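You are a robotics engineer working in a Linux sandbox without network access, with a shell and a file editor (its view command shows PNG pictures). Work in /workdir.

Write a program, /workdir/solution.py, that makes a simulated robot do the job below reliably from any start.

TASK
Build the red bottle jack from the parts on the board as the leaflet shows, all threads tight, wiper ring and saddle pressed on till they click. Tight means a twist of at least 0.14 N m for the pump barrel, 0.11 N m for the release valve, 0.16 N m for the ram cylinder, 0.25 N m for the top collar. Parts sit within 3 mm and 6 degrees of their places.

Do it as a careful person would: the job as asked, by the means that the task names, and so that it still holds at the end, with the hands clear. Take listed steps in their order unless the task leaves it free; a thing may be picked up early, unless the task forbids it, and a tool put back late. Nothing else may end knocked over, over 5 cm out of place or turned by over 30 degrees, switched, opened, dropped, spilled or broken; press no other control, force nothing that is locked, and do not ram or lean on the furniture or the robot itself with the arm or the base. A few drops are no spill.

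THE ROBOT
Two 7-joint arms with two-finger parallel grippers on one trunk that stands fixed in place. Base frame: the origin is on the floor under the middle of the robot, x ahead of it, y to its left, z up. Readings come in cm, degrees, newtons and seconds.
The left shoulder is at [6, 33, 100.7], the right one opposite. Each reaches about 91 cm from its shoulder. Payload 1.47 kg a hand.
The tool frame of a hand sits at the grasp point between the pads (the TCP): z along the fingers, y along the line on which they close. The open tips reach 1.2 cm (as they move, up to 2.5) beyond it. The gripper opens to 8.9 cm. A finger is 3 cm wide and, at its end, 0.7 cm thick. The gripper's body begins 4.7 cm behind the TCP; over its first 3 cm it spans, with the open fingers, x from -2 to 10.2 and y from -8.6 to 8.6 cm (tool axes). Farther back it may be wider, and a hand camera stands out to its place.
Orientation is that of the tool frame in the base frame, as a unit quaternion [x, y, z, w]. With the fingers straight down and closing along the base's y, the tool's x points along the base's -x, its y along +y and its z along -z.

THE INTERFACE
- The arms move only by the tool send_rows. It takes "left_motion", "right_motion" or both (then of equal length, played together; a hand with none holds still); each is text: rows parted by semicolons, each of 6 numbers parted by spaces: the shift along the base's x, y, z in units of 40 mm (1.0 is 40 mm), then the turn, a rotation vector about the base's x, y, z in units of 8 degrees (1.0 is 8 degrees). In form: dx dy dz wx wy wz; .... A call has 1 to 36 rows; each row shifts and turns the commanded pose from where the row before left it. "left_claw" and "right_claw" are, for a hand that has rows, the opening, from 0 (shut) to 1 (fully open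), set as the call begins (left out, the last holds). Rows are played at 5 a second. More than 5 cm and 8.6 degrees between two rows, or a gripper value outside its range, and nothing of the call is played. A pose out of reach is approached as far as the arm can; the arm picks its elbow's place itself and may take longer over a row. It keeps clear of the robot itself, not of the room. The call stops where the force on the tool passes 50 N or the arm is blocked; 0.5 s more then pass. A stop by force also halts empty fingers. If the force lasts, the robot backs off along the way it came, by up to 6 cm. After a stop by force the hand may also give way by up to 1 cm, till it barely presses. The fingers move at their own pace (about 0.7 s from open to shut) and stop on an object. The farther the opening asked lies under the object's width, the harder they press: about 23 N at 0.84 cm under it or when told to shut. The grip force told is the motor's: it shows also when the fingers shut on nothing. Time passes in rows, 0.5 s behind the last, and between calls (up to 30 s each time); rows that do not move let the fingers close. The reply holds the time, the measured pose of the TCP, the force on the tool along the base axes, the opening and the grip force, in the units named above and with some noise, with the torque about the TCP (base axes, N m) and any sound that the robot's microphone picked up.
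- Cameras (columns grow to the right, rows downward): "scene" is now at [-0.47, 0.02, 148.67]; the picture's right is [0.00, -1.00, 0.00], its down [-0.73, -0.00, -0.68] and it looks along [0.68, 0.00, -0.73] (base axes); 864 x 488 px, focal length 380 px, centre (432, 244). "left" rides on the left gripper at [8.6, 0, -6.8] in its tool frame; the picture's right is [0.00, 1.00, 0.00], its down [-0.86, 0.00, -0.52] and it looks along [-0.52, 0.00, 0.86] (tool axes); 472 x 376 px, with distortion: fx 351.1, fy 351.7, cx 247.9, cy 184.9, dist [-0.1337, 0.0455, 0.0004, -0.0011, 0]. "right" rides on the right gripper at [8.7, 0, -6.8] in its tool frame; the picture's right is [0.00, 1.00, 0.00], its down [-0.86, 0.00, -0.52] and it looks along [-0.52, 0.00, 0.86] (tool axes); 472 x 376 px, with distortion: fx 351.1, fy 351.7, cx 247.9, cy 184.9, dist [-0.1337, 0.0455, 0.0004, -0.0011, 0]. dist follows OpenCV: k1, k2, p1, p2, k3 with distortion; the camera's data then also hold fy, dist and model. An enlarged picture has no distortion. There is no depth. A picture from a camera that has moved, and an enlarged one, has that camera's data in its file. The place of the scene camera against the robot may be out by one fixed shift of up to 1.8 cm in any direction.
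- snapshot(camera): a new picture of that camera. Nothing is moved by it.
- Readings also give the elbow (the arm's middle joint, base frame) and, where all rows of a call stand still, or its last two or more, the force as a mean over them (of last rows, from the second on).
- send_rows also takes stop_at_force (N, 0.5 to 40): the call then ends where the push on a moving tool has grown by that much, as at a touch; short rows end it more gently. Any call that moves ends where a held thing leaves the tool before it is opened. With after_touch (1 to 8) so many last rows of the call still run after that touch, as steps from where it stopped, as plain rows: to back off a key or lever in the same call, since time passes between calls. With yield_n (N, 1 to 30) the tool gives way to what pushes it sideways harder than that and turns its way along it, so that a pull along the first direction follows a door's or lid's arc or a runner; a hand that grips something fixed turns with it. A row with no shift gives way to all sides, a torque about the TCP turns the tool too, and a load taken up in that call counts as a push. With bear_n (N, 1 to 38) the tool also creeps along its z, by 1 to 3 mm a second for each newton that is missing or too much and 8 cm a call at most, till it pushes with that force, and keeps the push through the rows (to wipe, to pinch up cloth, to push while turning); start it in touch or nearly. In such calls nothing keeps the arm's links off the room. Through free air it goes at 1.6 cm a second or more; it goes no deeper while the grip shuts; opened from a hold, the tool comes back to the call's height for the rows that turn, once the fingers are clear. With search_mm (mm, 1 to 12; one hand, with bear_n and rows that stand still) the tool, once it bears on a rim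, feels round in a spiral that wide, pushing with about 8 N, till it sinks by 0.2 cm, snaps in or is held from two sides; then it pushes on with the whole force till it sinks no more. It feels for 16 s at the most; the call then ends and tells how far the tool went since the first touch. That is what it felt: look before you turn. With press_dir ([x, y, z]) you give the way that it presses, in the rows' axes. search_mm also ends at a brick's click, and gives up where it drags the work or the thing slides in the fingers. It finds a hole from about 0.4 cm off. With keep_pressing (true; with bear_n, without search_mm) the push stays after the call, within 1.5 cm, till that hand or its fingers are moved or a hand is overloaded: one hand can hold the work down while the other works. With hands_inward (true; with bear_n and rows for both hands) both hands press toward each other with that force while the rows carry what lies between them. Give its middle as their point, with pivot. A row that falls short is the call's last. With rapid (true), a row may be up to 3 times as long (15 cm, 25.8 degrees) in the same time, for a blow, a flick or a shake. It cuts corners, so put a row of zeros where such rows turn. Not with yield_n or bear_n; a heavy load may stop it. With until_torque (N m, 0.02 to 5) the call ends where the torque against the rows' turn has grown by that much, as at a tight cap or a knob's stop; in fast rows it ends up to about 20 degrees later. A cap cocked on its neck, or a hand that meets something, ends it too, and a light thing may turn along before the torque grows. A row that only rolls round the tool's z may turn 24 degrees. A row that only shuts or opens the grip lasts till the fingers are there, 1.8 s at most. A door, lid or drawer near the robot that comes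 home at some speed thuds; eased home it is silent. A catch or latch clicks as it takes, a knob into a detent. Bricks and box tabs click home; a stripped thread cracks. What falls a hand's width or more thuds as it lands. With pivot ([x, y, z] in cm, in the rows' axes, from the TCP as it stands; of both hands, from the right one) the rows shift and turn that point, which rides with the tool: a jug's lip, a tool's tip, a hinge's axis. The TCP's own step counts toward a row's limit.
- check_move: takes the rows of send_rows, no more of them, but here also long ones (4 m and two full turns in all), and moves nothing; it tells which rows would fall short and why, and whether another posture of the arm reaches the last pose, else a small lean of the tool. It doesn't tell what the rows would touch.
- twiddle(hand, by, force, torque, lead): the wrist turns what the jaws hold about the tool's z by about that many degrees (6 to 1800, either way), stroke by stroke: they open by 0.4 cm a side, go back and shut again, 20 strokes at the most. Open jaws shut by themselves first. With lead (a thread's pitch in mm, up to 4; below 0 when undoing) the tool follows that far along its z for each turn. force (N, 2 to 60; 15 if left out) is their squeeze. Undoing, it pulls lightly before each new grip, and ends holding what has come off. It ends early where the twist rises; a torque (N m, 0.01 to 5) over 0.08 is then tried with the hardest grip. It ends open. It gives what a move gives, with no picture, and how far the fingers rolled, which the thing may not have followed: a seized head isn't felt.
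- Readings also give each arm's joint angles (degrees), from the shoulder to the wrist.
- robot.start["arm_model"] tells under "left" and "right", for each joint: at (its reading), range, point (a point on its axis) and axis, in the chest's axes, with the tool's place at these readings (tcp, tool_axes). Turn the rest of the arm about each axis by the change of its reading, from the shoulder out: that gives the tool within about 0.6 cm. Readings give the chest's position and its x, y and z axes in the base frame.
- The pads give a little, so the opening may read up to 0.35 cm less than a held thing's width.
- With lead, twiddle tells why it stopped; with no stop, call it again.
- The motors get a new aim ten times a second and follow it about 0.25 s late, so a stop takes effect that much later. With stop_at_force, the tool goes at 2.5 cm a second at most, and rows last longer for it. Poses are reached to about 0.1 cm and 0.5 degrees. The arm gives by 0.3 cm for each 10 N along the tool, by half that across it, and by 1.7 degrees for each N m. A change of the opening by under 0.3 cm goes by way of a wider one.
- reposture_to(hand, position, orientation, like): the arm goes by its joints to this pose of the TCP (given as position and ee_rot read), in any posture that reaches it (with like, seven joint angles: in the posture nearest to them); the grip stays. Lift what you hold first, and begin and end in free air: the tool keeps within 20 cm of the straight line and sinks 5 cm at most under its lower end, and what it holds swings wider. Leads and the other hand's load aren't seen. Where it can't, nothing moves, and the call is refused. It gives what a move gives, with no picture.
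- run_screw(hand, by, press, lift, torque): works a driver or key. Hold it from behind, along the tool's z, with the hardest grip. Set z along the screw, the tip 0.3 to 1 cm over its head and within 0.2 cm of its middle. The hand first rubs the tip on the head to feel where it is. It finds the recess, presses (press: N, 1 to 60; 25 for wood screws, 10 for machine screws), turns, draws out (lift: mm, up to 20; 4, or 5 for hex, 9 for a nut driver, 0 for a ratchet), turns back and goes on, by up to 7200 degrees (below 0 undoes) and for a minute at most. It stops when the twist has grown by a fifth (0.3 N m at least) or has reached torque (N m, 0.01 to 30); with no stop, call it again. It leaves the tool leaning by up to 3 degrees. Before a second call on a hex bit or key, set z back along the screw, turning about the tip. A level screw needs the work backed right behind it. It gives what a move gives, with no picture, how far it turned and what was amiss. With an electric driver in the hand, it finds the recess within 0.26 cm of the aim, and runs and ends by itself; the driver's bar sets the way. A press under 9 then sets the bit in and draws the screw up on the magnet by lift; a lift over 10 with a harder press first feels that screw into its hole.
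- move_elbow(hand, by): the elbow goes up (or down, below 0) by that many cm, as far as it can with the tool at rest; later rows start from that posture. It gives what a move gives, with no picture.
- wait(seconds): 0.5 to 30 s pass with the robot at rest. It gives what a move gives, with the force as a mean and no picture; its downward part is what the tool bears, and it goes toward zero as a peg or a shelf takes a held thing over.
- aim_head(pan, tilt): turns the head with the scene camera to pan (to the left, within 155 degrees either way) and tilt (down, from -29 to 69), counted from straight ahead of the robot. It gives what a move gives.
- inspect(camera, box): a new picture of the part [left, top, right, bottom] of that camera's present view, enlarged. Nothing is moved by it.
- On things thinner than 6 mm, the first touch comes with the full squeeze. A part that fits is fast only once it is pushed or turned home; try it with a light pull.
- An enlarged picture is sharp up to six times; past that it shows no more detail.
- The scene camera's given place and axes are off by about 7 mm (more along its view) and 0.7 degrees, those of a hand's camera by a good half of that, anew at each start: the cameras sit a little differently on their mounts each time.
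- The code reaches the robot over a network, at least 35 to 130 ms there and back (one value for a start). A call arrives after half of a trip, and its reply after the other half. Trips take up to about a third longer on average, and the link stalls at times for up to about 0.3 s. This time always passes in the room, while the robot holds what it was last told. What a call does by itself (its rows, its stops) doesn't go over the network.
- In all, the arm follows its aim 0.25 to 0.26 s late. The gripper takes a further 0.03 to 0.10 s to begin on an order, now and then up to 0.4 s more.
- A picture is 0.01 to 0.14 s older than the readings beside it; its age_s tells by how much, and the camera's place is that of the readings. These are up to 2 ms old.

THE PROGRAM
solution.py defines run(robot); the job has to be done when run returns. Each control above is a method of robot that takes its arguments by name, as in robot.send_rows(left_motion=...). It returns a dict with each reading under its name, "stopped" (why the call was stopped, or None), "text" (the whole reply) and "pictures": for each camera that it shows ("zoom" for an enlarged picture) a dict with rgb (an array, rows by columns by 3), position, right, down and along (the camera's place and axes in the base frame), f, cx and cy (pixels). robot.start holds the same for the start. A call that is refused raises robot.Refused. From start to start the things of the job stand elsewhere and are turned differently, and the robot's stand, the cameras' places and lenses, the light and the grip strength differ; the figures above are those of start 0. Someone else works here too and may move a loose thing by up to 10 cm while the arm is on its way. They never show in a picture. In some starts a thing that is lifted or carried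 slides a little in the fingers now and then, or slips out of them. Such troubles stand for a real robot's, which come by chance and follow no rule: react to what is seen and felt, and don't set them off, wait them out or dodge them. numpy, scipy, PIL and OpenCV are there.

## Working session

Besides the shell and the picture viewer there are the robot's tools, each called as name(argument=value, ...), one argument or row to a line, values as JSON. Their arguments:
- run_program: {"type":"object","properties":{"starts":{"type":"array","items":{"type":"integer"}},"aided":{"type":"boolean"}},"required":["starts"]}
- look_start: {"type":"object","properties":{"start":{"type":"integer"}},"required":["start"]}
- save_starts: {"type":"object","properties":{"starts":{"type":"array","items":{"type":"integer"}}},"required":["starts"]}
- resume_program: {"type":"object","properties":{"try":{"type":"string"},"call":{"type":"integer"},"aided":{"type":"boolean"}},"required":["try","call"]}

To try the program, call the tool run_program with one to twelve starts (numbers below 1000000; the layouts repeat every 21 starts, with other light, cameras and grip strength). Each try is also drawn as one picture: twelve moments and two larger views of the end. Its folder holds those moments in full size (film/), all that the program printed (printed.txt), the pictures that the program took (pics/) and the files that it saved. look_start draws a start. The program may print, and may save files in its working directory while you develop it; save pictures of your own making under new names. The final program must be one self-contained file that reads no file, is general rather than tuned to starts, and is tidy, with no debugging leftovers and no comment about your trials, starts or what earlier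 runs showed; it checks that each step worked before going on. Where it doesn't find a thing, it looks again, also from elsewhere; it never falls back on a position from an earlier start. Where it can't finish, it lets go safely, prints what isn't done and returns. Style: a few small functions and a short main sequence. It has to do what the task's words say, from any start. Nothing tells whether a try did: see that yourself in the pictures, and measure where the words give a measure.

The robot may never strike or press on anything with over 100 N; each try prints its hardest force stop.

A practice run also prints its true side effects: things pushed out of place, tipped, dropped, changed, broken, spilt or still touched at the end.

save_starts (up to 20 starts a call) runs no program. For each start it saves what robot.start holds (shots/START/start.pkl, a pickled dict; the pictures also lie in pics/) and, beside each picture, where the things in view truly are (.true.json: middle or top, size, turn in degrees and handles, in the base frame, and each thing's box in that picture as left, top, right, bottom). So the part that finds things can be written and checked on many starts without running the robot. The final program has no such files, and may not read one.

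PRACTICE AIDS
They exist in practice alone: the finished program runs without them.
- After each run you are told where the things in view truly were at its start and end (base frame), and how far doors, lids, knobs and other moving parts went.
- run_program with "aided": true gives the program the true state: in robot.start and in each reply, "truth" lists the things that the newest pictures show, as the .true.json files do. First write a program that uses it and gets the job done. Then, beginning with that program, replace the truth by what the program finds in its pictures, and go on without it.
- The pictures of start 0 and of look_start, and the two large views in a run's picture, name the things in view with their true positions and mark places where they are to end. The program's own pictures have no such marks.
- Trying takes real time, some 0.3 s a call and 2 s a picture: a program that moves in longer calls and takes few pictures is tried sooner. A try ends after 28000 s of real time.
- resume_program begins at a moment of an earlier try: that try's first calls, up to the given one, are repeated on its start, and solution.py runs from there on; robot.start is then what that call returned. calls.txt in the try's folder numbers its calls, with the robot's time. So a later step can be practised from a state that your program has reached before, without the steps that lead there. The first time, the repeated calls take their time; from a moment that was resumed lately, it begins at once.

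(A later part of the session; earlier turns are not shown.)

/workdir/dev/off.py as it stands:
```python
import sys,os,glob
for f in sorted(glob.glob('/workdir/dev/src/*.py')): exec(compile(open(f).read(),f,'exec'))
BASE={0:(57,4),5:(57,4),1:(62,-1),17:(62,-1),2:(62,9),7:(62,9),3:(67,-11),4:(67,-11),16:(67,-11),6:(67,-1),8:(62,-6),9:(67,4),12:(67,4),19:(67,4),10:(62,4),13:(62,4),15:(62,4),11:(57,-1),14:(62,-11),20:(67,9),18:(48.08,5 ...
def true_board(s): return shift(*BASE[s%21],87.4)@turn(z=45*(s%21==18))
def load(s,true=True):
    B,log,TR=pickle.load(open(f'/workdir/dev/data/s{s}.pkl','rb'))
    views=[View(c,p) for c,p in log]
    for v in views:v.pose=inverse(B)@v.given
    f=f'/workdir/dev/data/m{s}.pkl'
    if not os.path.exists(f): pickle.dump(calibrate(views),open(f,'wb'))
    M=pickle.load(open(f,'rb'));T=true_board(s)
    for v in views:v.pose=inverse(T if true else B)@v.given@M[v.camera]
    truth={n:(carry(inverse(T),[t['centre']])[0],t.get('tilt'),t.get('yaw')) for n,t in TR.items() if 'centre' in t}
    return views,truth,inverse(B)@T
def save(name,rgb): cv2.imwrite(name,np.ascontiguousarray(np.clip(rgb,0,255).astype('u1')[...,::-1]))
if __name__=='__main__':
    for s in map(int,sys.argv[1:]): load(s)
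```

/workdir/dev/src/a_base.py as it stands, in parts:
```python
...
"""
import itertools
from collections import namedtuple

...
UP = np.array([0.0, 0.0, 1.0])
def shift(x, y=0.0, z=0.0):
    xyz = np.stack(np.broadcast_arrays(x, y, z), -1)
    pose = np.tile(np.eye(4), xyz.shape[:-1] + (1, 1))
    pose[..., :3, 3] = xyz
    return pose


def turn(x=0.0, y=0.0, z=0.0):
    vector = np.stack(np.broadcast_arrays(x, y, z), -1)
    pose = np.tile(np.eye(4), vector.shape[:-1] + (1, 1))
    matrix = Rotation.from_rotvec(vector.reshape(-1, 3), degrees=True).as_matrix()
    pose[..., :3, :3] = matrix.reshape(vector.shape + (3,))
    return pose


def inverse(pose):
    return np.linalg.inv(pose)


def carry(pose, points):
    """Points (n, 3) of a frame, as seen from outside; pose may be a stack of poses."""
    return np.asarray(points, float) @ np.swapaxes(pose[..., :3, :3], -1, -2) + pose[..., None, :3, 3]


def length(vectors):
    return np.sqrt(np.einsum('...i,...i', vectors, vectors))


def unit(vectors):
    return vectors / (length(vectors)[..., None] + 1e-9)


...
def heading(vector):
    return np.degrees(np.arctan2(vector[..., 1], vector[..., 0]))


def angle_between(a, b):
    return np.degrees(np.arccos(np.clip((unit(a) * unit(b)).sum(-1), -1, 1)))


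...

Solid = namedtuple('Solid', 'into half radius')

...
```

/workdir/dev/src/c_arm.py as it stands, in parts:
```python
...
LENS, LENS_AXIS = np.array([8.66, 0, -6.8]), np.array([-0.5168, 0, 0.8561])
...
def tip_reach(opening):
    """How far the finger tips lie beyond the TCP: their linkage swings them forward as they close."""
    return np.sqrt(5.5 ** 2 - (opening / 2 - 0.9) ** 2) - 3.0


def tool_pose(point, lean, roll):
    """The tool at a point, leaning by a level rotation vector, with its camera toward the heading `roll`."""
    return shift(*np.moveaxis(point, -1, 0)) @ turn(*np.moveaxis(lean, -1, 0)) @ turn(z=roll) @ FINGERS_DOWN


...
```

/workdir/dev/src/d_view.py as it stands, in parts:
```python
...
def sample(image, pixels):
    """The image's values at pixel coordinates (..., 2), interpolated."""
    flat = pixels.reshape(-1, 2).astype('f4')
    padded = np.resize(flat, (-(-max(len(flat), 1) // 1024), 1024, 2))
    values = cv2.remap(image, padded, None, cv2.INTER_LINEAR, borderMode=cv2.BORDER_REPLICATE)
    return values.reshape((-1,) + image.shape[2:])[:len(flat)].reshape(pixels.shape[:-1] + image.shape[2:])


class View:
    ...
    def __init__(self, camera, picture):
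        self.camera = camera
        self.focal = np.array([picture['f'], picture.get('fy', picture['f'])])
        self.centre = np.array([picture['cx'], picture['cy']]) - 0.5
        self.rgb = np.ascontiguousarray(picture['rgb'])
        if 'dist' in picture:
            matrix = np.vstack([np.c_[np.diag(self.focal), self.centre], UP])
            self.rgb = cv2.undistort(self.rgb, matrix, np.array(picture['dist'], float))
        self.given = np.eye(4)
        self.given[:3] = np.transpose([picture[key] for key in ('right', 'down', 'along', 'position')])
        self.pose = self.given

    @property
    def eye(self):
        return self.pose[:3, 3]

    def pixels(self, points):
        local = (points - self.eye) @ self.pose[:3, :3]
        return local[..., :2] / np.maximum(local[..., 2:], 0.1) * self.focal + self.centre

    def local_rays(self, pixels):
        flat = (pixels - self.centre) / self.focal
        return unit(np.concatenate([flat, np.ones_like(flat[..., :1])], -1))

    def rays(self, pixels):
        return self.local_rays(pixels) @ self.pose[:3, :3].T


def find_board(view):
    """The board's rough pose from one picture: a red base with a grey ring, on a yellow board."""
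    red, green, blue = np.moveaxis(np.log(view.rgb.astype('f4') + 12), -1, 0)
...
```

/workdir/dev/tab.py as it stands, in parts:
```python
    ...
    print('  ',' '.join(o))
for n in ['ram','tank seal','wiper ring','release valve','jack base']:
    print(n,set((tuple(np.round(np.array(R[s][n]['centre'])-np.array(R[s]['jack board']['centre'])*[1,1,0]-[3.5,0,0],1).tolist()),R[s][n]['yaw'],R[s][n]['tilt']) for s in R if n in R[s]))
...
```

View /tmp/m1.png

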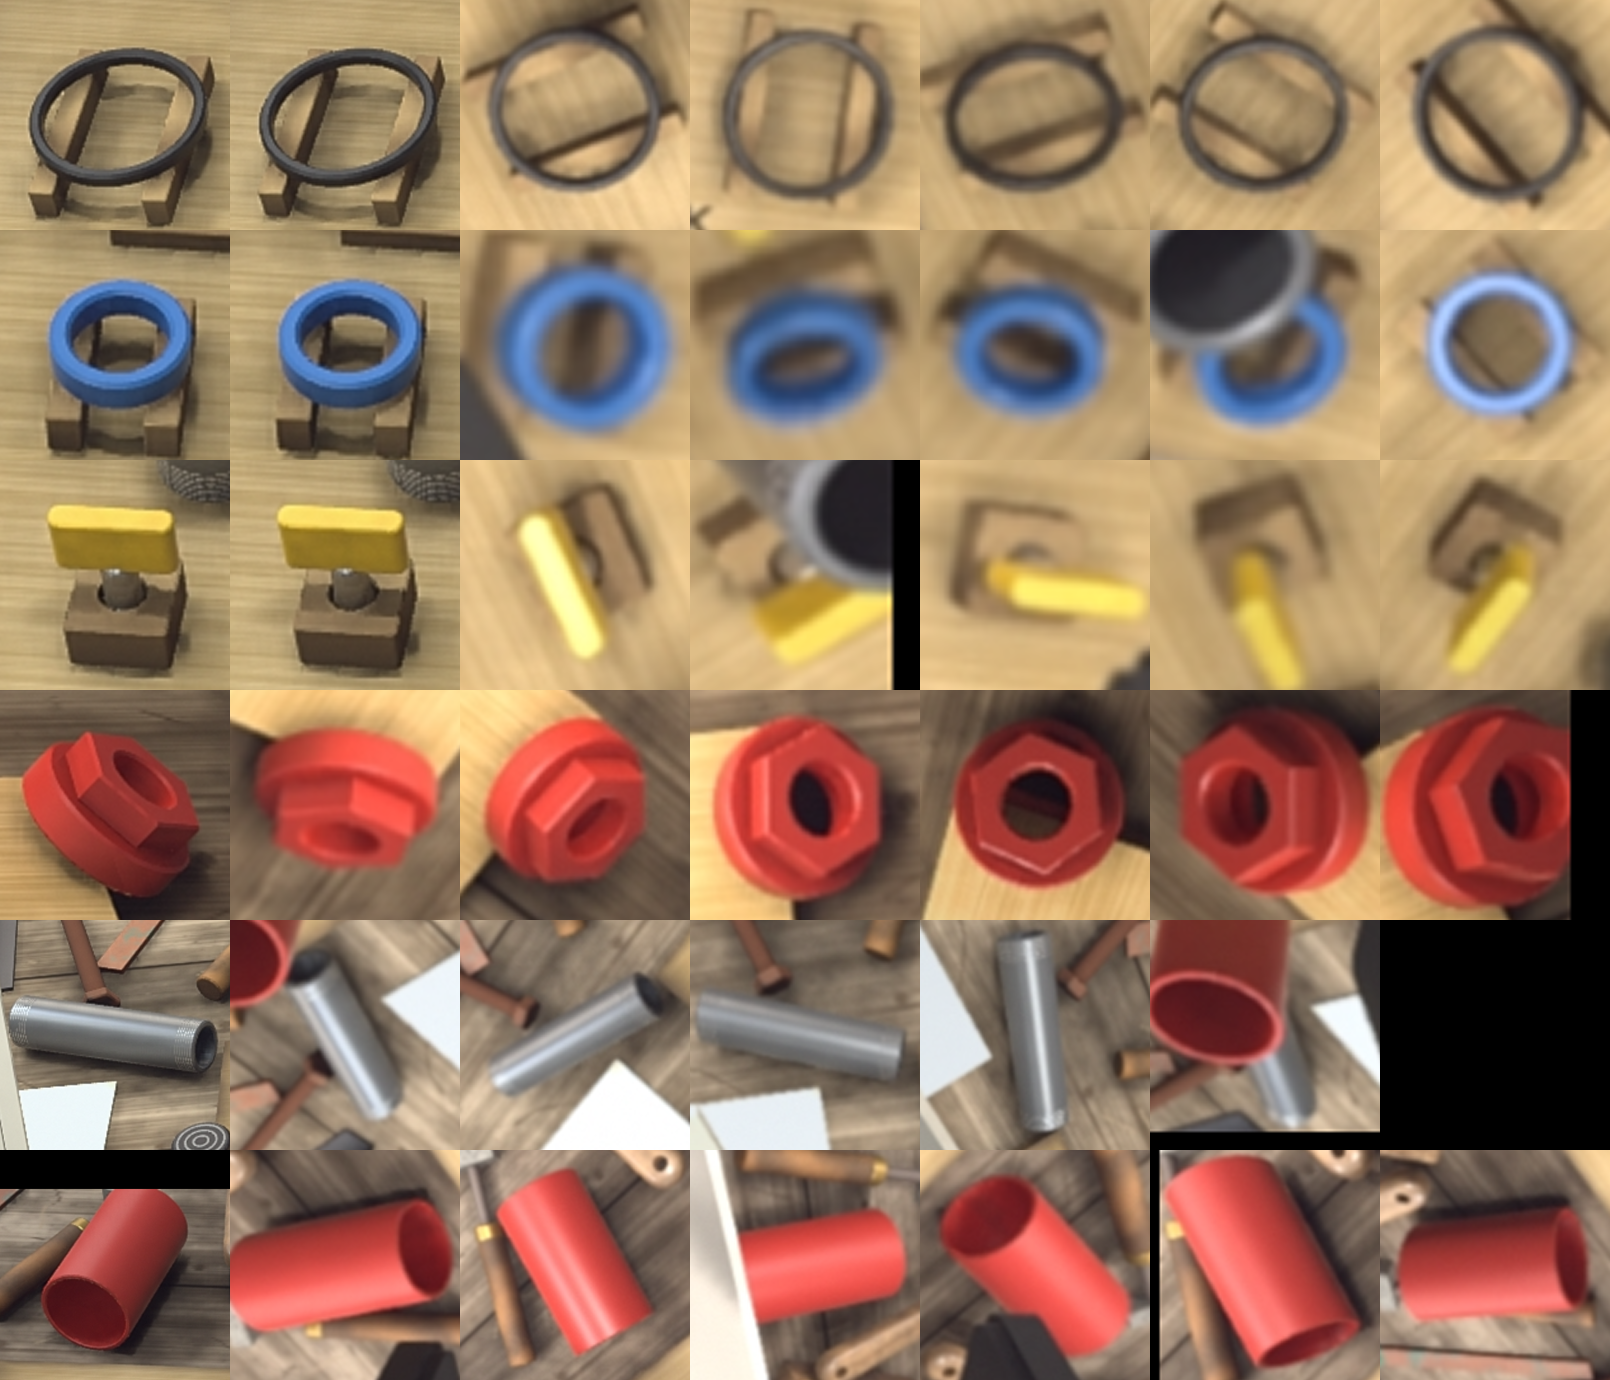

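```bash
cd /workdir/dev && python - <<'E'
s=open('src/a_base.py').read()
i=s.index("Solid = namedtuple")
s=s[:i]+'''class Solid:
    """A box over the ranges x, y, z, widened sideways by a radius (so also a cylinder), with a bore along z."""

    def __init__(self, x, y, z, radius=0.0, bore=0.0, colour=None):
        low, high = np.array([np.broadcast_to(span, 2) for span in (x, y, z)], float).T
        self.pose, self.half = shift(*(low + high) / 2), (high - low) / 2
        self.radius, self.bore, self.colour = radius, bore, colour
        self.size = self.half + [radius, radius, 0]

    def at(self, pose):
        moved = copy.copy(self)
        moved.pose = pose @ self.pose
        return moved

    def local(self, points):
        return (points - self.pose[:3, 3]) @ self.pose[:3, :3]

    def distance(self, points):
        x, y, z = (np.abs(self.local(points)) - self.half).T
        side = np.sqrt(x.clip(0) ** 2 + y.clip(0) ** 2) + np.maximum(x, y).clip(max=0) - self.radius
        return np.sqrt(side.clip(0) ** 2 + z.clip(0) ** 2) + np.maximum(side, z).clip(max=0)

    def hides(self, points, eye, margin):
        start = self.local(points)
        ray, size = self.local(eye) - start + 1e-9, self.size + margin
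        one, two = (-size - start) / ray, (size - start) / ray
        enter, leave = np.minimum(one, two).max(1).clip(0), np.maximum(one, two).min(1).clip(max=1)
        if not self.half[:2].any():
            speed = length(ray[:, :2])
            nearest = -(start * ray)[:, :2].sum(1) / speed ** 2
            miss = length((start + nearest[:, None] * ray)[:, :2])
            chord = np.sqrt((size[0] ** 2 - miss ** 2).clip(0)) / speed
            enter, leave = np.maximum(enter, nearest - chord), np.minimum(leave, nearest + chord)
        widest = np.maximum(*[length((start + t[:, None] * ray)[:, :2]) for t in (enter, leave)])
        return (enter < leave) & ((widest > self.bore - margin) | (self.bore == 0))

    def rim(self, spacing, grown=0.0):
        """Evenly spaced points round the solid's middle, in its own frame."""
        angle = np.radians(np.r_[0:361:5] + 2.5)
        outward = np.c_[np.cos(angle), np.sin(angle), 0 * angle]
        corners = np.sign(outward) * self.half + (self.radius + grown) * outward
        run = np.r_[0, length(np.diff(corners, axis=0)).cumsum()]
        stops = np.linspace(0, run[-1], max(12, int(run[-1] / spacing)), endpoint=False)
        return np.transpose([np.interp(stops, run, values) for values in corners.T])

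    def outline(self, eye, spacing):
        """Points on the edges and on the silhouette seen from the eye, and the lines' directions there."""
        rims = [self.rim(spacing)] + [Solid(0, 0, 0, self.bore).rim(spacing)] * (self.bore > 0)
        points = [rim + end * self.half * UP for rim in rims for end in (-1, 1)]
        ways = [unit(np.roll(rim, 1, 0) - np.roll(rim, -1, 0)) for rim in points]
        fine, (x, y, _) = self.rim(self.size[0] / 15), self.local(eye)
        bearing = np.angle(1 - (fine[:, 0] + 1j * fine[:, 1]) / (x + 1j * y + 1e-9))
        heights = np.arange(spacing / 2 - self.half[2], self.half[2], spacing)[:, None] * UP
        if np.ptp(bearing) < 2.5 and np.hypot(x, y) > self.size[0]:
            points += [fine[bearing.argmin()] + heights, fine[bearing.argmax()] + heights]
            ways += [0 * heights + UP] * 2
        return carry(self.pose, np.vstack(points)), np.vstack(ways) @ self.pose[:3, :3].T


def distance(solids, points, far=12.0):
    """The signed distance from each point to the nearest solid, as far as it is under `far`."""
    flat = points.reshape(-1, 3)
    nearest = np.full(len(flat), far)
    for solid in solids:
        np.minimum(nearest, solid.distance(flat), out=nearest)
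    return nearest.reshape(points.shape[:-1])


def hidden(solids, points, eye, margin=-0.02):
    return np.any([solid.hides(points, eye, margin) for solid in solids] + [np.zeros(len(points), bool)], axis=0)


'''
s=s.replace("import itertools\nfrom collections import namedtuple","import copy\nimport itertools\nfrom collections import namedtuple\nfrom functools import cached_property")
open('src/a_base.py','w').write(s)
E
cat > src/b_parts.py <<'E'
# ---------------------------------------------------------------- the parts and the board

BENCH = -1.4


class Part:
    """A part's shape, and its pose as last seen."""

    def __init__(self, name, *pieces):
        self.name, self.pieces = name, pieces
        self.height = max(piece.pose[2, 3] + piece.half[2] for piece in pieces)
        self.pose = None

    def solids(self, pose):
        return [piece.at(pose) for piece in self.pieces]


def tube(low, high, radius, bore, colour):
    return Solid(0, 0, (low, high), radius, bore, colour)


def post(x, y, long, wide, high, bore=0.0):
    return Solid((x - long / 2, x + long / 2), (y - wide / 2, y + wide / 2), (0, high), bore=bore)


PARTS = [
    Part('check valve', tube(0, 1.8, 0.75, 0, 'brass')),
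    Part('pump barrel', tube(0, 0.65, 0.78, 0.55, 'steel'), tube(0.65, 2.3, 1.2, 0.55, 'steel'), tube(2.3, 4.6, 1.03, 0.58, 'steel')),
    Part('pump plunger', tube(0, 3.5, 0.52, 0, 'steel'), tube(3.5, 5.4, 0.85, 0, 'black')),
    Part('release valve', tube(0, 2.5, 0.48, 0, 'steel'), Solid((-1.5, 1.5), (-0.35, 0.35), (2.5, 4.1), colour='yellow')),
    Part('ram cylinder', tube(0, 11.2, 1.5, 1.15, 'steel')),
    Part('tank seal', tube(0, 0.6, 2.8, 2.42, 'black')),
    Part('oil tank', tube(0, 9.6, 2.7, 2.43, 'red')),
    Part('ram', tube(0, 12.9, 1.1, 0, 'steel'), tube(12.9, 14.2, 1.1, 0.58, 'steel')),
    Part('top collar', tube(0, 1.2, 2.8, 1.5, 'red'), tube(1.2, 2.5, 2.15, 1.15, 'red')),
    Part('wiper ring', tube(0, 0.9, 1.6, 1.15, 'blue')),
    Part('saddle', tube(0, 1.3, 0.55, 0, 'steel'), tube(1.3, 2.3, 1.5, 0, 'black')),
]
BASE = [Solid((-2.9, 2.9), (-6, 6), (0, 0.7), 1.0), Solid((-2.6, 2.6), (-5.7, 5.7), (0.7, 2), 1.0),
        Solid(0, 0, (2, 3.3), 2.35, 1.55), Solid(0, -5.2, (2, 3.4), 1.35, 0.85), Solid(0, 5.2, (1, 2), 0.55)]
HOLDERS = [post(-9.3, -4, 2.3, 2.3, 1, 0.65), post(-8.5, -17.5, 3, 3, 0.4, 0.85), post(-8.5, -23, 2.5, 2.5, 1.6, 0.62),
           post(1, -12.8, 3.7, 3.7, 2, 1.2), post(1, 12.8, 4.5, 4.5, 1.2, 1.6), post(-8.5, 12.2, 2.5, 2.5, 1.4, 0.6),
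           *[post(-9.3, 4.5 + y, 3.8, 0.8, 1.2) for y in (-1.1, 1.1)],
           *[post(-8, 20.5 + y, 6.2, 0.8, 1.2) for y in (-1.8, 1.8)]]
BOARD = Solid((-13.5, 6.5), (-28, 28), (BENCH, 0))


E
cat > src/e_fit.py <<'E'
# ---------------------------------------------------------------- fitting shapes to pictures

def visible_edges(pieces, pose, view, others, spacing):
    """Points of a shape's outline that a view can show, and their directions, in the shape's frame."""
    eye = carry(inverse(pose), [view.eye])[0]
    points, ways = map(np.vstack, zip(*[piece.outline(eye, spacing) for piece in pieces]))
    seen = ~hidden(pieces, points, eye)
    seen[seen] = view.shows(carry(pose, points[seen]), others)
    return points[seen], ways[seen]


def nearest_edges(view, points, ways, reach):
    """For each point of an outline: the way across it, how far that way an edge lies, and how clear it is."""
    across = unit(np.cross(ways, points - view.eye))
    pixel = length(points - view.eye)[:, None] / view.focal[0]
    step = np.maximum(0.6 * pixel, reach / 5)
    offsets = step * np.arange(-13, 14)
    line = points[:, None] + offsets[..., None] * across[:, None]
    tones = sum(sample(view.tones, view.pixels(line + (k * step * ways)[:, None])) for k in (-2, 0, 2))
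    slope = length(tones[:, 4:] + tones[:, 3:-1] - tones[:, 1:-3] - tones[:, :-4]) / (tones[..., :1].mean(1) + 60)
    before, here, after = slope[:, :-2], slope[:, 1:-1], slope[:, 2:]
    peaks = (here > before) & (here >= after)
    offsets = offsets[:, 3:-3] + peaks * step * (after - before) / (4 * here - 2 * before - 2 * after + 1e-9)
    clear = peaks * here ** 2 / (here * slope.max(1, keepdims=True) + 0.15 ** 2)
    best = (clear * np.exp(-0.5 * (offsets / (5 * step)) ** 2)).argmax(1)[:, None]
    return across, np.take_along_axis(offsets, best, 1)[:, 0], np.take_along_axis(clear, best, 1)[:, 0]


def fit(pieces, pose, views, others=(), reach=0.5, spacing=0.3, freedom=(1, 1, 1, 1, 1, 0)):
    """The pose near a guess at which a shape's outline lies on the pictures' edges, and the share that does."""
    middle = shift(*np.mean([piece.pose[:3, 3] for piece in pieces], axis=0))
    reaches = [reach] * 2 + [*np.geomspace(reach, 0.1, 5), 0.1]
    for round_, reach in enumerate(reaches):
        if round_ % 3 == 0:
            edges = [visible_edges(pieces, pose, view, others, spacing) for view in views]
            points = np.vstack([points for points, _ in edges]) - middle[:3, 3]
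            if len(points) < 12:
                return pose, 0.0
        across, offset, clear = map(np.concatenate, zip(*[
            nearest_edges(view, carry(pose, at), ways @ pose[:3, :3].T, reach) for view, (at, ways) in zip(views, edges) if len(at)]))
        across = across @ pose[:3, :3]
        effect, change = np.c_[across, np.cross(points, across)] * freedom, np.zeros(6)
        for scale in (2, 1, 0.5, 0.4):
            weight = clear / (1 + ((offset - effect @ change) / (scale * reach)) ** 2) ** 2
            change = np.linalg.solve(effect.T * weight @ effect + 0.1 * np.eye(6), effect.T * weight @ offset)
        pose = pose @ middle @ shift(*change[:3]) @ turn(*np.degrees(change[3:])) @ inverse(middle)
    fit.last = points + middle[:3, 3], across, offset - effect @ change, clear  # DEV
    return pose, np.mean(clear * np.exp(-0.5 * ((offset - effect @ change) / 0.08) ** 2))


E
python - <<'E'
s=open('src/d_view.py').read()
s=s.replace('''        self.pose = self.given

''','''        self.pose = self.given
        self.blockers = []

    @cached_property
    def tones(self):
        """Brightness and two colour differences, weighted so that a shadow counts less than a change of colour."""
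        mix = np.array([[0.3, 0.4, 0.3], [1.5, -1.5, 0], [1, 1, -2]], 'f4')
        return cv2.GaussianBlur(self.rgb.astype('f4') @ mix.T, (0, 0), 0.7)

    def shows(self, points, others=()):
        inside = (np.abs(self.pixels(points) / self.rgb.shape[1::-1] - 0.5) < 0.485).all(1)
        if inside.any():
            middle = points.mean(0)
            way, spread = unit(self.eye - middle), length(points - middle).max()
            near = [solid for solid in [*others, *self.blockers]
                    if length(np.cross(solid.pose[:3, 3] - middle, way)) < length(solid.size) + spread]
            inside[inside] = ~hidden(near, points[inside] + 0.25 * way, self.eye, 0.1)
        return inside

''')
open('src/d_view.py','w').write(s)
s=open('src/c_arm.py').read()
s=s.replace('''def tool_pose(''','''def hand_solids(opening):
    """The fingers, their linkage, the gripper's body and the wrist, in the tool frame."""
    tip, gap = tip_reach(opening), opening / 2
    finger = [Solid((-1.5, 1.5), (gap, gap + 0.7), (tip - 4.1, tip)),
              Solid((-1.0, 1.0), (gap, gap + 1.4), (tip - 5.5, tip - 0.9)),
              Solid((-1.5, 1.5), (gap, 5.6 + 0.36 * opening), (-9, tip - 5))]
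    body = [Solid((-2.3, 3.8), (-5.2, 5.2), (-15.5, -5)), Solid(0, 0, (-30, -15), 4.2)]
    return finger + [solid.at(turn(z=180)) for solid in finger] + body


def tool_pose(''')
open('src/c_arm.py','w').write(s)
s=open('off.py').read()
s=s.replace("BASE=","BASES=").replace("BASE[","BASES[")
s=s.replace("    truth={n:","""    C=np.eye(4);C[:3]=np.transpose([[0,1,0],[-.8561,0,-.5168],LENS_AXIS,LENS])
    for v in views:
        if v.camera!='scene': v.blockers=[q.at(inverse(T if true else B)@v.given@inverse(C)) for q in hand_solids(8.89)[:6]]
    truth={n:""")
s=s.replace("if __name__","""def draw(views,items,half,n=7,size=230,others=(),c=None):
    c=carry(items[0][1],[np.mean([p.pose[:3,3] for p in items[0][0]],0)])[0] if c is None else c;out=[]
    for v in views:
        q=v.pixels(c);k=half*v.focal[0]/length(v.eye-c)
        if v.shows(c[None])[0] or len(views)<=n:
            M=np.array([[2*k/size,0,q[0]-k],[0,2*k/size,q[1]-k]]);im=cv2.warpAffine(v.rgb,M,(size,size),flags=cv2.INTER_CUBIC|cv2.WARP_INVERSE_MAP)
            for (pieces,pose),col in zip(items,itertools.cycle([(0,255,0),(255,0,255),(0,255,255)])):
                P,_=visible_edges(pieces,pose,v,others,half/12)
                for u in (v.pixels(carry(pose,P))-q+k)*size/2/k: cv2.circle(im,tuple(int(x) for x in (u*8).clip(-1e5,1e5)),6,col,-1,cv2.LINE_AA,3)
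            out.append(im)
    return np.hstack((out+[np.zeros((size,size,3),'u1')]*n)[:n])
PN={p.name:p for p in PARTS}
if __name__""")
open('off.py','w').write(s)
E
cat > gt.py <<'E'
from off import *
# ground-truth poses by fitting from the told centre and tilt
for s in map(int,sys.argv[1:]):
    views,truth,_=load(s);views=views[1:];G={};t0=time.time();R={}
    B,q=fit(BASE+HOLDERS+[BOARD],np.eye(4),views,spacing=.6,freedom=(1,1,1,0,0,1));R['board']=fit.last
    line=f'{s} board {B[:3,3]} {heading(B[:3,0]):.2f} q{q:.2f} |'
    for p in PARTS:
        c,tilt,yaw=truth[p.name];c=c+B[:3,3]
        best=max((fit(p.pieces,shift(*c)@turn(z=h)@turn(y=tilt)@shift(0,0,-p.height/2),views,[BOARD]+HOLDERS+BASE,reach=.4,freedom=(1,1,1,1,1,p.name=='release valve')) for h in (range(0,360,30) if 0<tilt<180 else [90])),key=lambda r:r[1])
        P,q=fit(p.pieces,best[0],views,[BOARD]+HOLDERS+BASE,reach=.2,freedom=(1,1,1,1,1,p.name=='release valve'));R[p.name]=fit.last
        G[p.name]=P;e=carry(P,[[0,0,p.height/2]])[0]-c
        line+=f' {p.name[-4:]} {length(e[:2]):.2f},{e[2]:.2f},{angle_between(P[:3,2],UP)-tilt:.0f},q{q*100:.0f}'.replace('0.','.')
    print(line,round(time.time()-t0),flush=True);pickle.dump((G,R,B),open(f'data/g{s}.pkl','wb'))
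E
export OMP_NUM_THREADS=1; python gt.py 1 13 & python gt.py 6 12; wait
```

```text
1 board [ 0.09 -0.04  0.01] 0.08 q0.44 | alve .07,-.05,4,q56 rrel .04,.02,1,q45 nger .02,-.11,0,q60 alve .06,.05,1,q54 nder .07,.07,0,q59 seal .03,-.03,1,q51 tank .04,.05,0,q65 ram .01,.00,0,q63 llar .01,.08,1,q49 ring .01,.11,4,q59 ddle .05,.08,1,q47 4
6 board [-0.02 -0.03 -0.04] -0.02 q0.43 | alve .01,-.03,3,q50 rrel .07,-.04,1,q48 nger .04,.07,1,q54 alve .07,.07,2,q56 nder .05,-.01,0,q62 seal .02,.00,2,q49 tank .04,.06,0,q65 ram .03,-.03,0,q64 llar .07,.00,4,q47 ring .01,.08,3,q59 ddle .12,.06,9,q63 9
13 board [-0.01 -0.07 -0.06] -0.03 q0.40 | alve .10,-.23,-6,q32 rrel .03,-.01,1,q53 nger .04,-.07,0,q43 alve .09,.06,3,q50 nder .05,.04,0,q51 seal .03,-.09,1,q44 tank .03,.05,-0,q66 ram .02,.03,0,q60 llar .04,.16,0,q48 ring .05,.17,6,q52 ddle .06,-.03,3,q40 10
12 board [ 0.02  0.02 -0.04] -0.13 q0.43 | alve .02,-.03,4,q51 rrel .07,-.03,-2,q42 nger .11,-.15,-2,q47 alve .12,.10,4,q53 nder .02,.06,0,q61 seal .03,.10,0,q46 tank .04,.11,0,q63 ram .05,.02,0,q64 llar .06,.07,1,q50 ring .02,.12,3,q58 ddle .07,-.03,1,q45 9
```

```bash
cd /workdir/dev && export OMP_NUM_THREADS=1; (python gt.py $(seq 0 10) >/tmp/a.txt & python gt.py $(seq 11 20) > /tmp/b.txt; wait); cat /tmp/a.txt /tmp/b.txt | cut -c1-45; cat > ov.py <<'E'
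from off import *
rows=[]
for s,n,h in eval(sys.argv[1]):
    views,truth,_=load(s);G,R,B=pickle.load(open(f'data/g{s}.pkl','rb'))
    if n in G: rows.append(draw(views[1:],[(PN[n].pieces,G[n])],h,n=5,size=330))
    else: rows.append(draw(views[1:],[(BASE+HOLDERS+[BOARD],B)],h,n=5,size=330,c=np.array(n,float)))
save('/tmp/m.png',np.vstack(rows))
E
python ov.py "[(6,(0,-4,2),5),(6,'wiper ring',2.4),(8,'pump barrel',3),(6,'saddle',2.4)]"
```

```text
0 board [-0.02 -0.03 -0.02] 0.04 q0.42 | alve
1 board [ 0.09 -0.04  0.01] 0.08 q0.44 | alve
2 board [-0.03  0.02 -0.06] -0.13 q0.42 | alv
3 board [ 0.    0.03 -0.06] -0.11 q0.44 | alv
4 board [-0.07 -0.02 -0.05] -0.07 q0.41 | alv
5 board [ 0.01 -0.09 -0.04] 0.07 q0.41 | alve
6 board [-0.02 -0.03 -0.04] -0.02 q0.43 | alv
7 board [ 0.07  0.03 -0.03] -0.08 q0.43 | alv
8 board [-0.   -0.02 -0.02] -0.03 q0.43 | alv
9 board [-0.07 -0.01 -0.07] -0.05 q0.43 | alv
10 board [-0.04  0.05 -0.03] -0.13 q0.41 | al
11 board [-0.    0.07 -0.03] 0.03 q0.41 | alv
12 board [ 0.02  0.02 -0.04] -0.13 q0.43 | al
13 board [-0.01 -0.07 -0.06] -0.03 q0.40 | al
14 board [-0.07  0.08 -0.05] -0.11 q0.41 | al
15 board [-0.02  0.11 -0.05] -0.04 q0.40 | al
16 board [ 0.02 -0.05 -0.07] 0.06 q0.42 | alv
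17 board [-0.03 -0.03 -0.08] -0.06 q0.44 | al
18 board [ 0.02  0.01 -0.04] 0.06 q0.42 | alv
19 board [ 0.01 -0.   -0.03] 0.03 q0.41 | alv
20 board [ 0.01 -0.01 -0.04] -0.08 q0.41 | al
```

View /tmp/m.png

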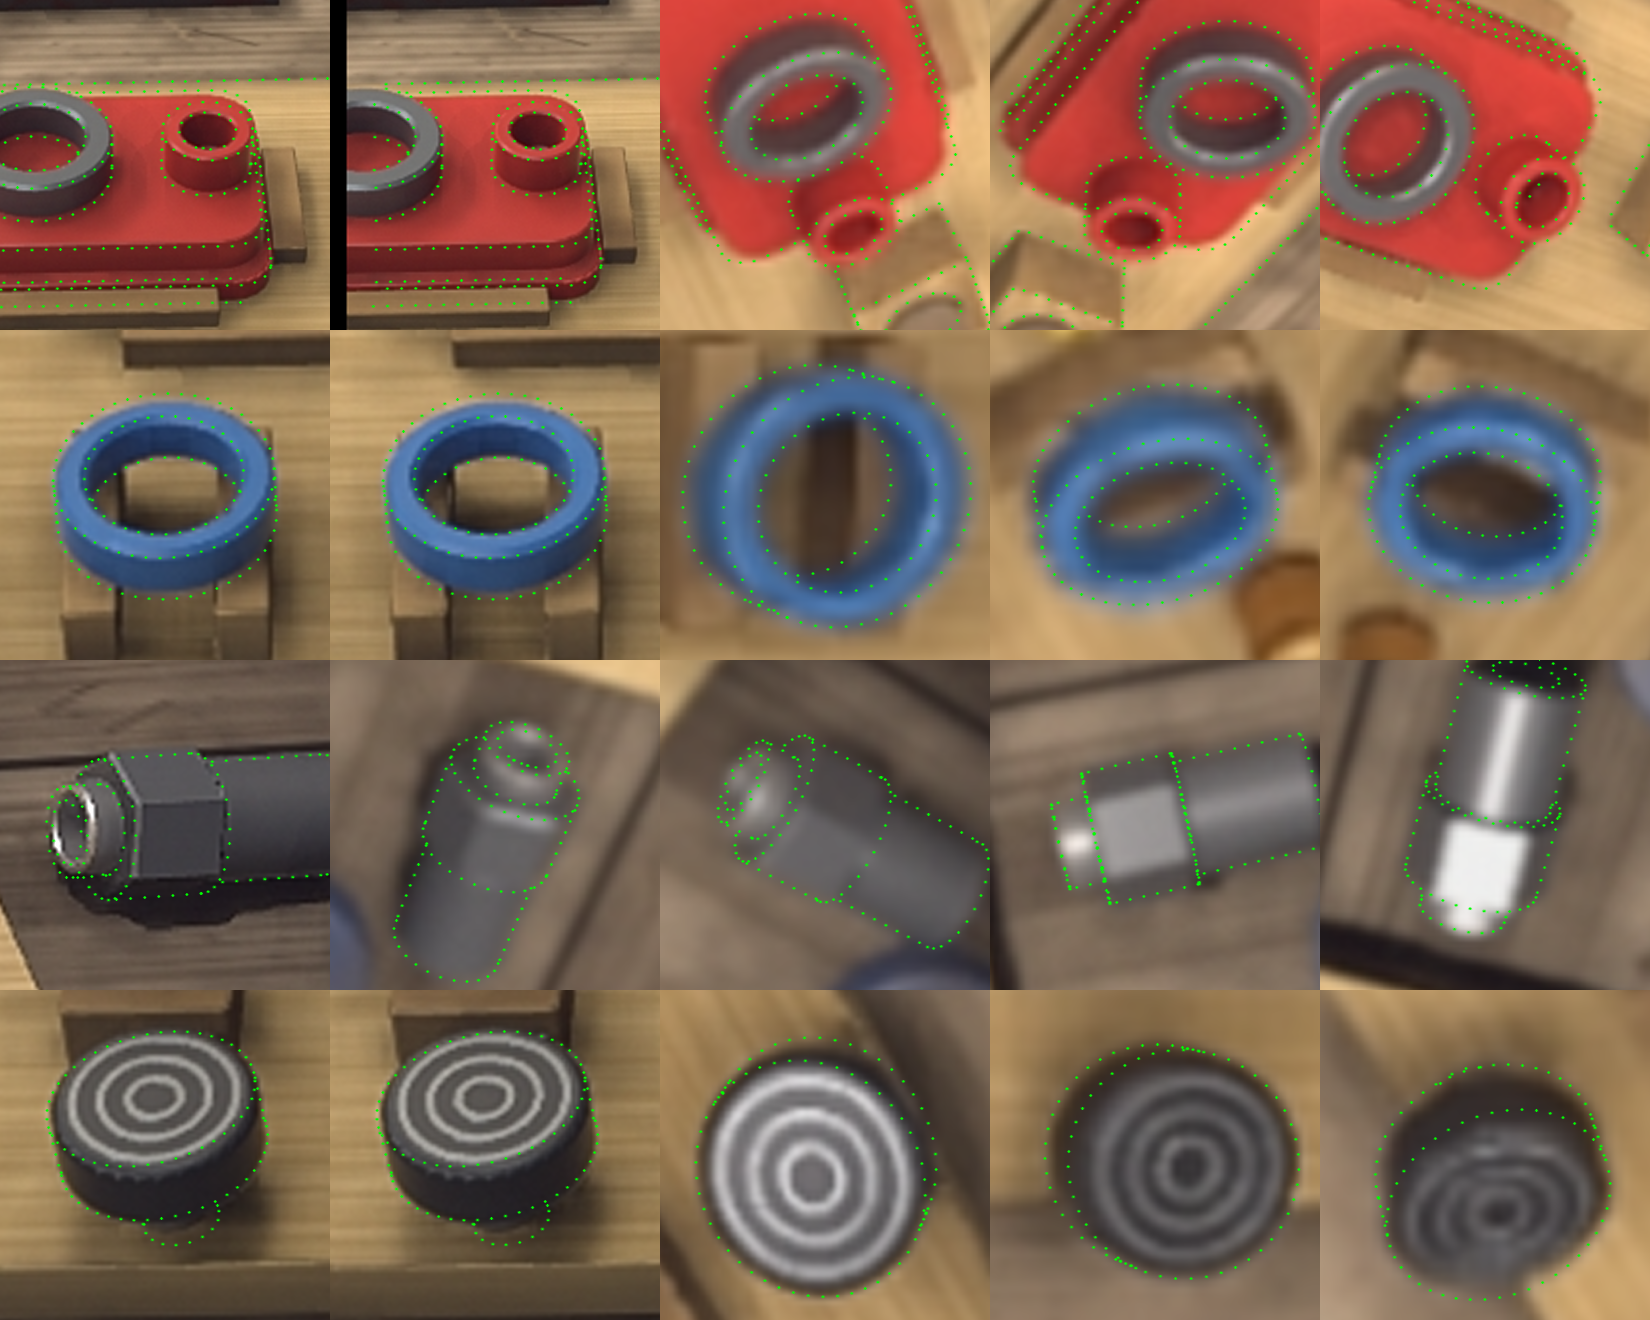

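```bash
cd /workdir/dev && python - <<'E'
s=open('src/a_base.py').read()
i=s.index("    def rim(");j=s.index("def distance(solids")
s=s[:i]+'''    def rim(self, spacing):
        """Evenly spaced points round the solid's middle, in its own frame, and the way outward at each."""
        angle = np.radians(np.r_[0:361:5] + 2.5)
        outward = np.c_[np.cos(angle), np.sin(angle), 0 * angle]
        corners = np.sign(outward) * self.half + self.radius * outward
        run = np.r_[0, length(np.diff(corners, axis=0)).cumsum()]
        stops = np.linspace(0, run[-1], max(12, int(run[-1] / spacing)), endpoint=False)
        points = np.transpose([np.interp(stops, run, values) for values in corners.T])
        return points, unit(np.cross(np.roll(points, -1, 0) - np.roll(points, 1, 0), UP))

    def outline(self, eye, spacing):
        """Points on the silhouette that is seen from the eye, and the way outward at each."""
        eye, points, outward = self.local(eye), [], []
        walls = [(1, *self.rim(spacing))] + [(-1, *Solid(0, 0, 0, self.bore + 1e-6).rim(spacing))] * (self.bore > 0)
        for (facing, rim, side), end in itertools.product(walls, (-UP, UP)):
            side, edge = facing * side, rim + end * self.half
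            on_side, on_end = ((eye - edge) * side).sum(1), (eye - edge) @ end
            normal = unit(np.abs(on_end)[:, None] * side + np.abs(on_side)[:, None] * end)
            points.append((edge + self.bevel * (facing > 0) * (normal - side - end))[on_side * on_end < 0])
            outward.append(normal[on_side * on_end < 0])
        rim, _ = self.rim(self.size[0] / 15)
        bearing = np.angle(1 - (rim[:, 0] + 1j * rim[:, 1]) / (eye[0] + 1j * eye[1] + 1e-9))
        heights = np.arange(spacing / 2 - self.half[2], self.half[2] - spacing / 4, spacing)[:, None] * UP
        for sign in (-1, 1) * bool(np.ptp(bearing) < 2.5):
            foot = rim[np.argmax(sign * bearing)]
            points.append(foot + heights)
            outward.append(0 * heights + sign * unit(np.cross(UP, foot - eye)))
        return carry(self.pose, np.vstack(points)), np.vstack(outward) @ self.pose[:3, :3].T


'''+s[j:]
s=s.replace("colour=None):","colour=None, bevel=0.1):").replace("self.radius, self.bore, self.colour = radius, bore, colour","self.radius, self.bore, self.colour, self.bevel = radius, bore, colour, bevel")
open('src/a_base.py','w').write(s)
s=open('src/e_fit.py').read()
s=s.replace('''and their directions, in''','''and the way outward at each, in''')
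s=s.replace('''    points, ways = map(np.vstack, zip(*[piece.outline(eye, spacing) for piece in pieces]))
    seen = ~hidden(pieces, points, eye)''','''    points, outward = map(np.vstack, zip(*[piece.outline(eye, spacing) for piece in pieces]))
    seen = ~hidden(pieces, points + 0.15 * outward, eye)''').replace("ways[seen]","outward[seen]")
s=s.replace("def nearest_edges(view, points, ways, reach):","def nearest_edges(view, points, across, reach):").replace("    across = unit(np.cross(ways, points - view.eye))","    ways = unit(np.cross(across, points - view.eye))")
open('src/e_fit.py','w').write(s)
E
cat > dims.py <<'E'
from off import *
# refit from stored poses; print mean outward residual by piece and contour direction
D={}
for s in map(int,sys.argv[1:]):
    views,truth,_=load(s);views=views[1:];G,_,B=pickle.load(open(f'data/g{s}.pkl','rb'))
    for n,pieces,P,o,fr in [('base',BASE,B,HOLDERS,(1,1,1,0,0,1)),('board',HOLDERS+[BOARD],B,BASE,(1,1,1,0,0,1))]+[(p.name,p.pieces,G[p.name],[BOARD]+HOLDERS+BASE,(1,1,1,1,1,p.name=='release valve')) for p in PARTS]:
        P,q=fit(pieces,P,views,o,reach=.2,freedom=fr);d=D.setdefault(n,[pieces,[],[]]);d[1].append(fit.last)
        if n in G:
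            c,t,_=truth[n];e=carry(P,[[0,0,PN[n].height/2]])[0]-c-B[:3,3]*[1,1,0];d[2].append([length(e[:2]),e[2],abs(angle_between(P[:3,2],UP)-t),q])
        else: d[2].append([length(P[:2,3]),P[2,3],heading(P[:3,0]),q])
for n,(pieces,L,E) in D.items():
    P,N,r,w=map(np.concatenate,zip(*L));k=np.argmin([abs(p.distance(P-.1*N)+.1) for p in pieces],0);line=f'{n} mean{np.mean(E,0)} max{np.max(np.abs(E),0)[:3]} minq {np.min(E,0)[3]:.2f}'
    for i,p in enumerate(pieces):
        l=p.local(P);inner=((l*N)[:,:2].sum(1)<0)&(p.bore>0);el=np.degrees(np.arcsin(N[:,2].clip(-1,1)));line+=f'\n    {i}:'
        for side in(0,1):
            for a,b in((-91,-65),(-65,-25),(-25,25),(25,65),(65,91)):
                m=(k==i)&(inner==side)&(el>a)&(el<b)&(w>.4)
                line+=f' {np.median(r[m])*100:3.0f}' if m.sum()>60 else '   .'
            line+=' |'
    print(line)
E
python dims.py 0 3 5 6 8 10 12 13 16 19
```

```text
base mean[ 0.06 -0.04  0.1   0.44] max[0.11 0.08 0.45] minq 0.42
    0:   . -11  -2  -1   . |   .   .   .   .   . |
    1:   .  36  10  -9   . |   .   .   .   .   . |
    2:   .  -5  -5  -1   . |   .   .  -3  -1   . |
    3:   .  -4  -8  -3   . |   .   .   3   5   . |
    4:   .   .   .   .   . |   .   .   .   .   . |
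board mean[ 0.05 -0.03  0.01  0.4 ] max[0.1  0.09 0.11] minq 0.38
    0:   .   0  -4 -32   . |   .   .   1  11   . |
    1:   . -10   2   9   . |   .   .  -3  -0   . |
    2:   . -11  -3 -14   . |   .   .  10  27   . |
    3:   .   3   1   6   . |   .   .  -2   1   . |
    4:   .   1 -11  -5   . |   .   .  -4   1   . |
    5:   .  -2  -0  -3   . |   .   .   2   4   . |
    6:   .   3  -4   4   . |   .   .   .   .   . |
    7:   .  -7  -4   4   . |   .   .   .   .   . |
    8:   .   1  -0 -12   . |   .   .   .   .   . |
    9:   .  -1  -0  -1   . |   .   .   .   .   . |
    10:   .  16  -9  -0   . |   .   .   .   .   . |
check valve mean[ 0.05 -0.04  4.08  0.5 ] max[ 0.12  0.41 11.19] minq 0.31
    0:  -3  -5  -5  -4  -3 |   .   .   .   .   . |
pump barrel mean[ 0.04 -0.01  0.68  0.49] max[0.06 0.07 1.55] minq 0.37
    0:  -1   4   1   .   . |   1   .   .   .   . |
    1:   2   9   0  -2 -16 |   .   .   .   .   . |
    2:   .   .  -0   0  -1 |   .   .   0   1   . |
pump plunger mean[ 0.06 -0.06  0.75  0.53] max[0.19 0.21 4.04] minq 0.39
    0:   .  -1   1   .   . |   .   .   .   .   . |
    1:   . -17  -4  -4 -14 |   .   .   .   .   . |
release valve mean[0.07 0.1  1.5  0.55] max[0.11 0.17 2.82] minq 0.50
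    0:   .   .  -7   .   . |   .   .   .   .   . |
    1:   .  -2  -5  -2   . |   .   .   .   .   . |
ram cylinder mean[0.04 0.   0.27 0.62] max[0.09 0.04 1.13] minq 0.51
    0:   .  -1  -3  -1   . |   .   .  -1  -0   . |
tank seal mean[ 0.04 -0.02  0.37  0.64] max[0.07 0.09 0.81] minq 0.60
    0:   .  -8  -1  -2   . |   .  -7   2  -2   . |
oil tank mean[0.03 0.04 0.24 0.77] max[0.07 0.1  0.58] minq 0.73
    0:  -2   0  -2  -1  -2 |   .   .   2  -0   2 |
ram mean[ 0.03 -0.04  0.1   0.64] max[0.05 0.08 0.23] minq 0.61
    0:   .   .  -0   .   . |   .   .   .   .   . |
    1:   .   7  -2   3   . |   .   .  -6  -2   . |
top collar mean[0.03 0.12 0.87 0.54] max[0.07 0.2  1.36] minq 0.49
    0:   .  -2  -2   1   . |   . -11  -9   .   . |
    1:   .   3  -0 -10   . |   .  -6  -2  -5   . |
wiper ring mean[0.02 0.11 1.83 0.71] max[0.03 0.2  3.69] minq 0.65
    0:   .  -5  -2  -5   . |   .  -6   2  -1   . |
saddle mean[0.06 0.01 1.67 0.56] max[0.1  0.09 3.92] minq 0.46
    0: -15  -3  -7   .   . |   .   .   .   .   . |
    1:   2  -1  -2  -1   1 |   .   .   .   .   . |
```

```bash
cd /workdir/dev && python - <<'E'
from off import *
views,truth,_=load(6);G,R,B=pickle.load(open(f'data/g6.pkl','rb'))
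def ov(v,pieces,k=2):
    im=cv2.resize(v.rgb,None,fx=k,fy=k,interpolation=cv2.INTER_CUBIC)
    P,_=visible_edges(pieces,B,v,[],.25)
    for u in (v.pixels(carry(B,P))+.5)*k-.5: cv2.circle(im,tuple(int(x) for x in u*8),8,(0,255,0),-1,cv2.LINE_AA,3)
    return im
save('/tmp/m.png',np.vstack([ov(views[2],BASE+HOLDERS+[BOARD])[250:850],ov(views[3],BASE+HOLDERS+[BOARD])[250:850]]))
E
```

```text
(no output)
```

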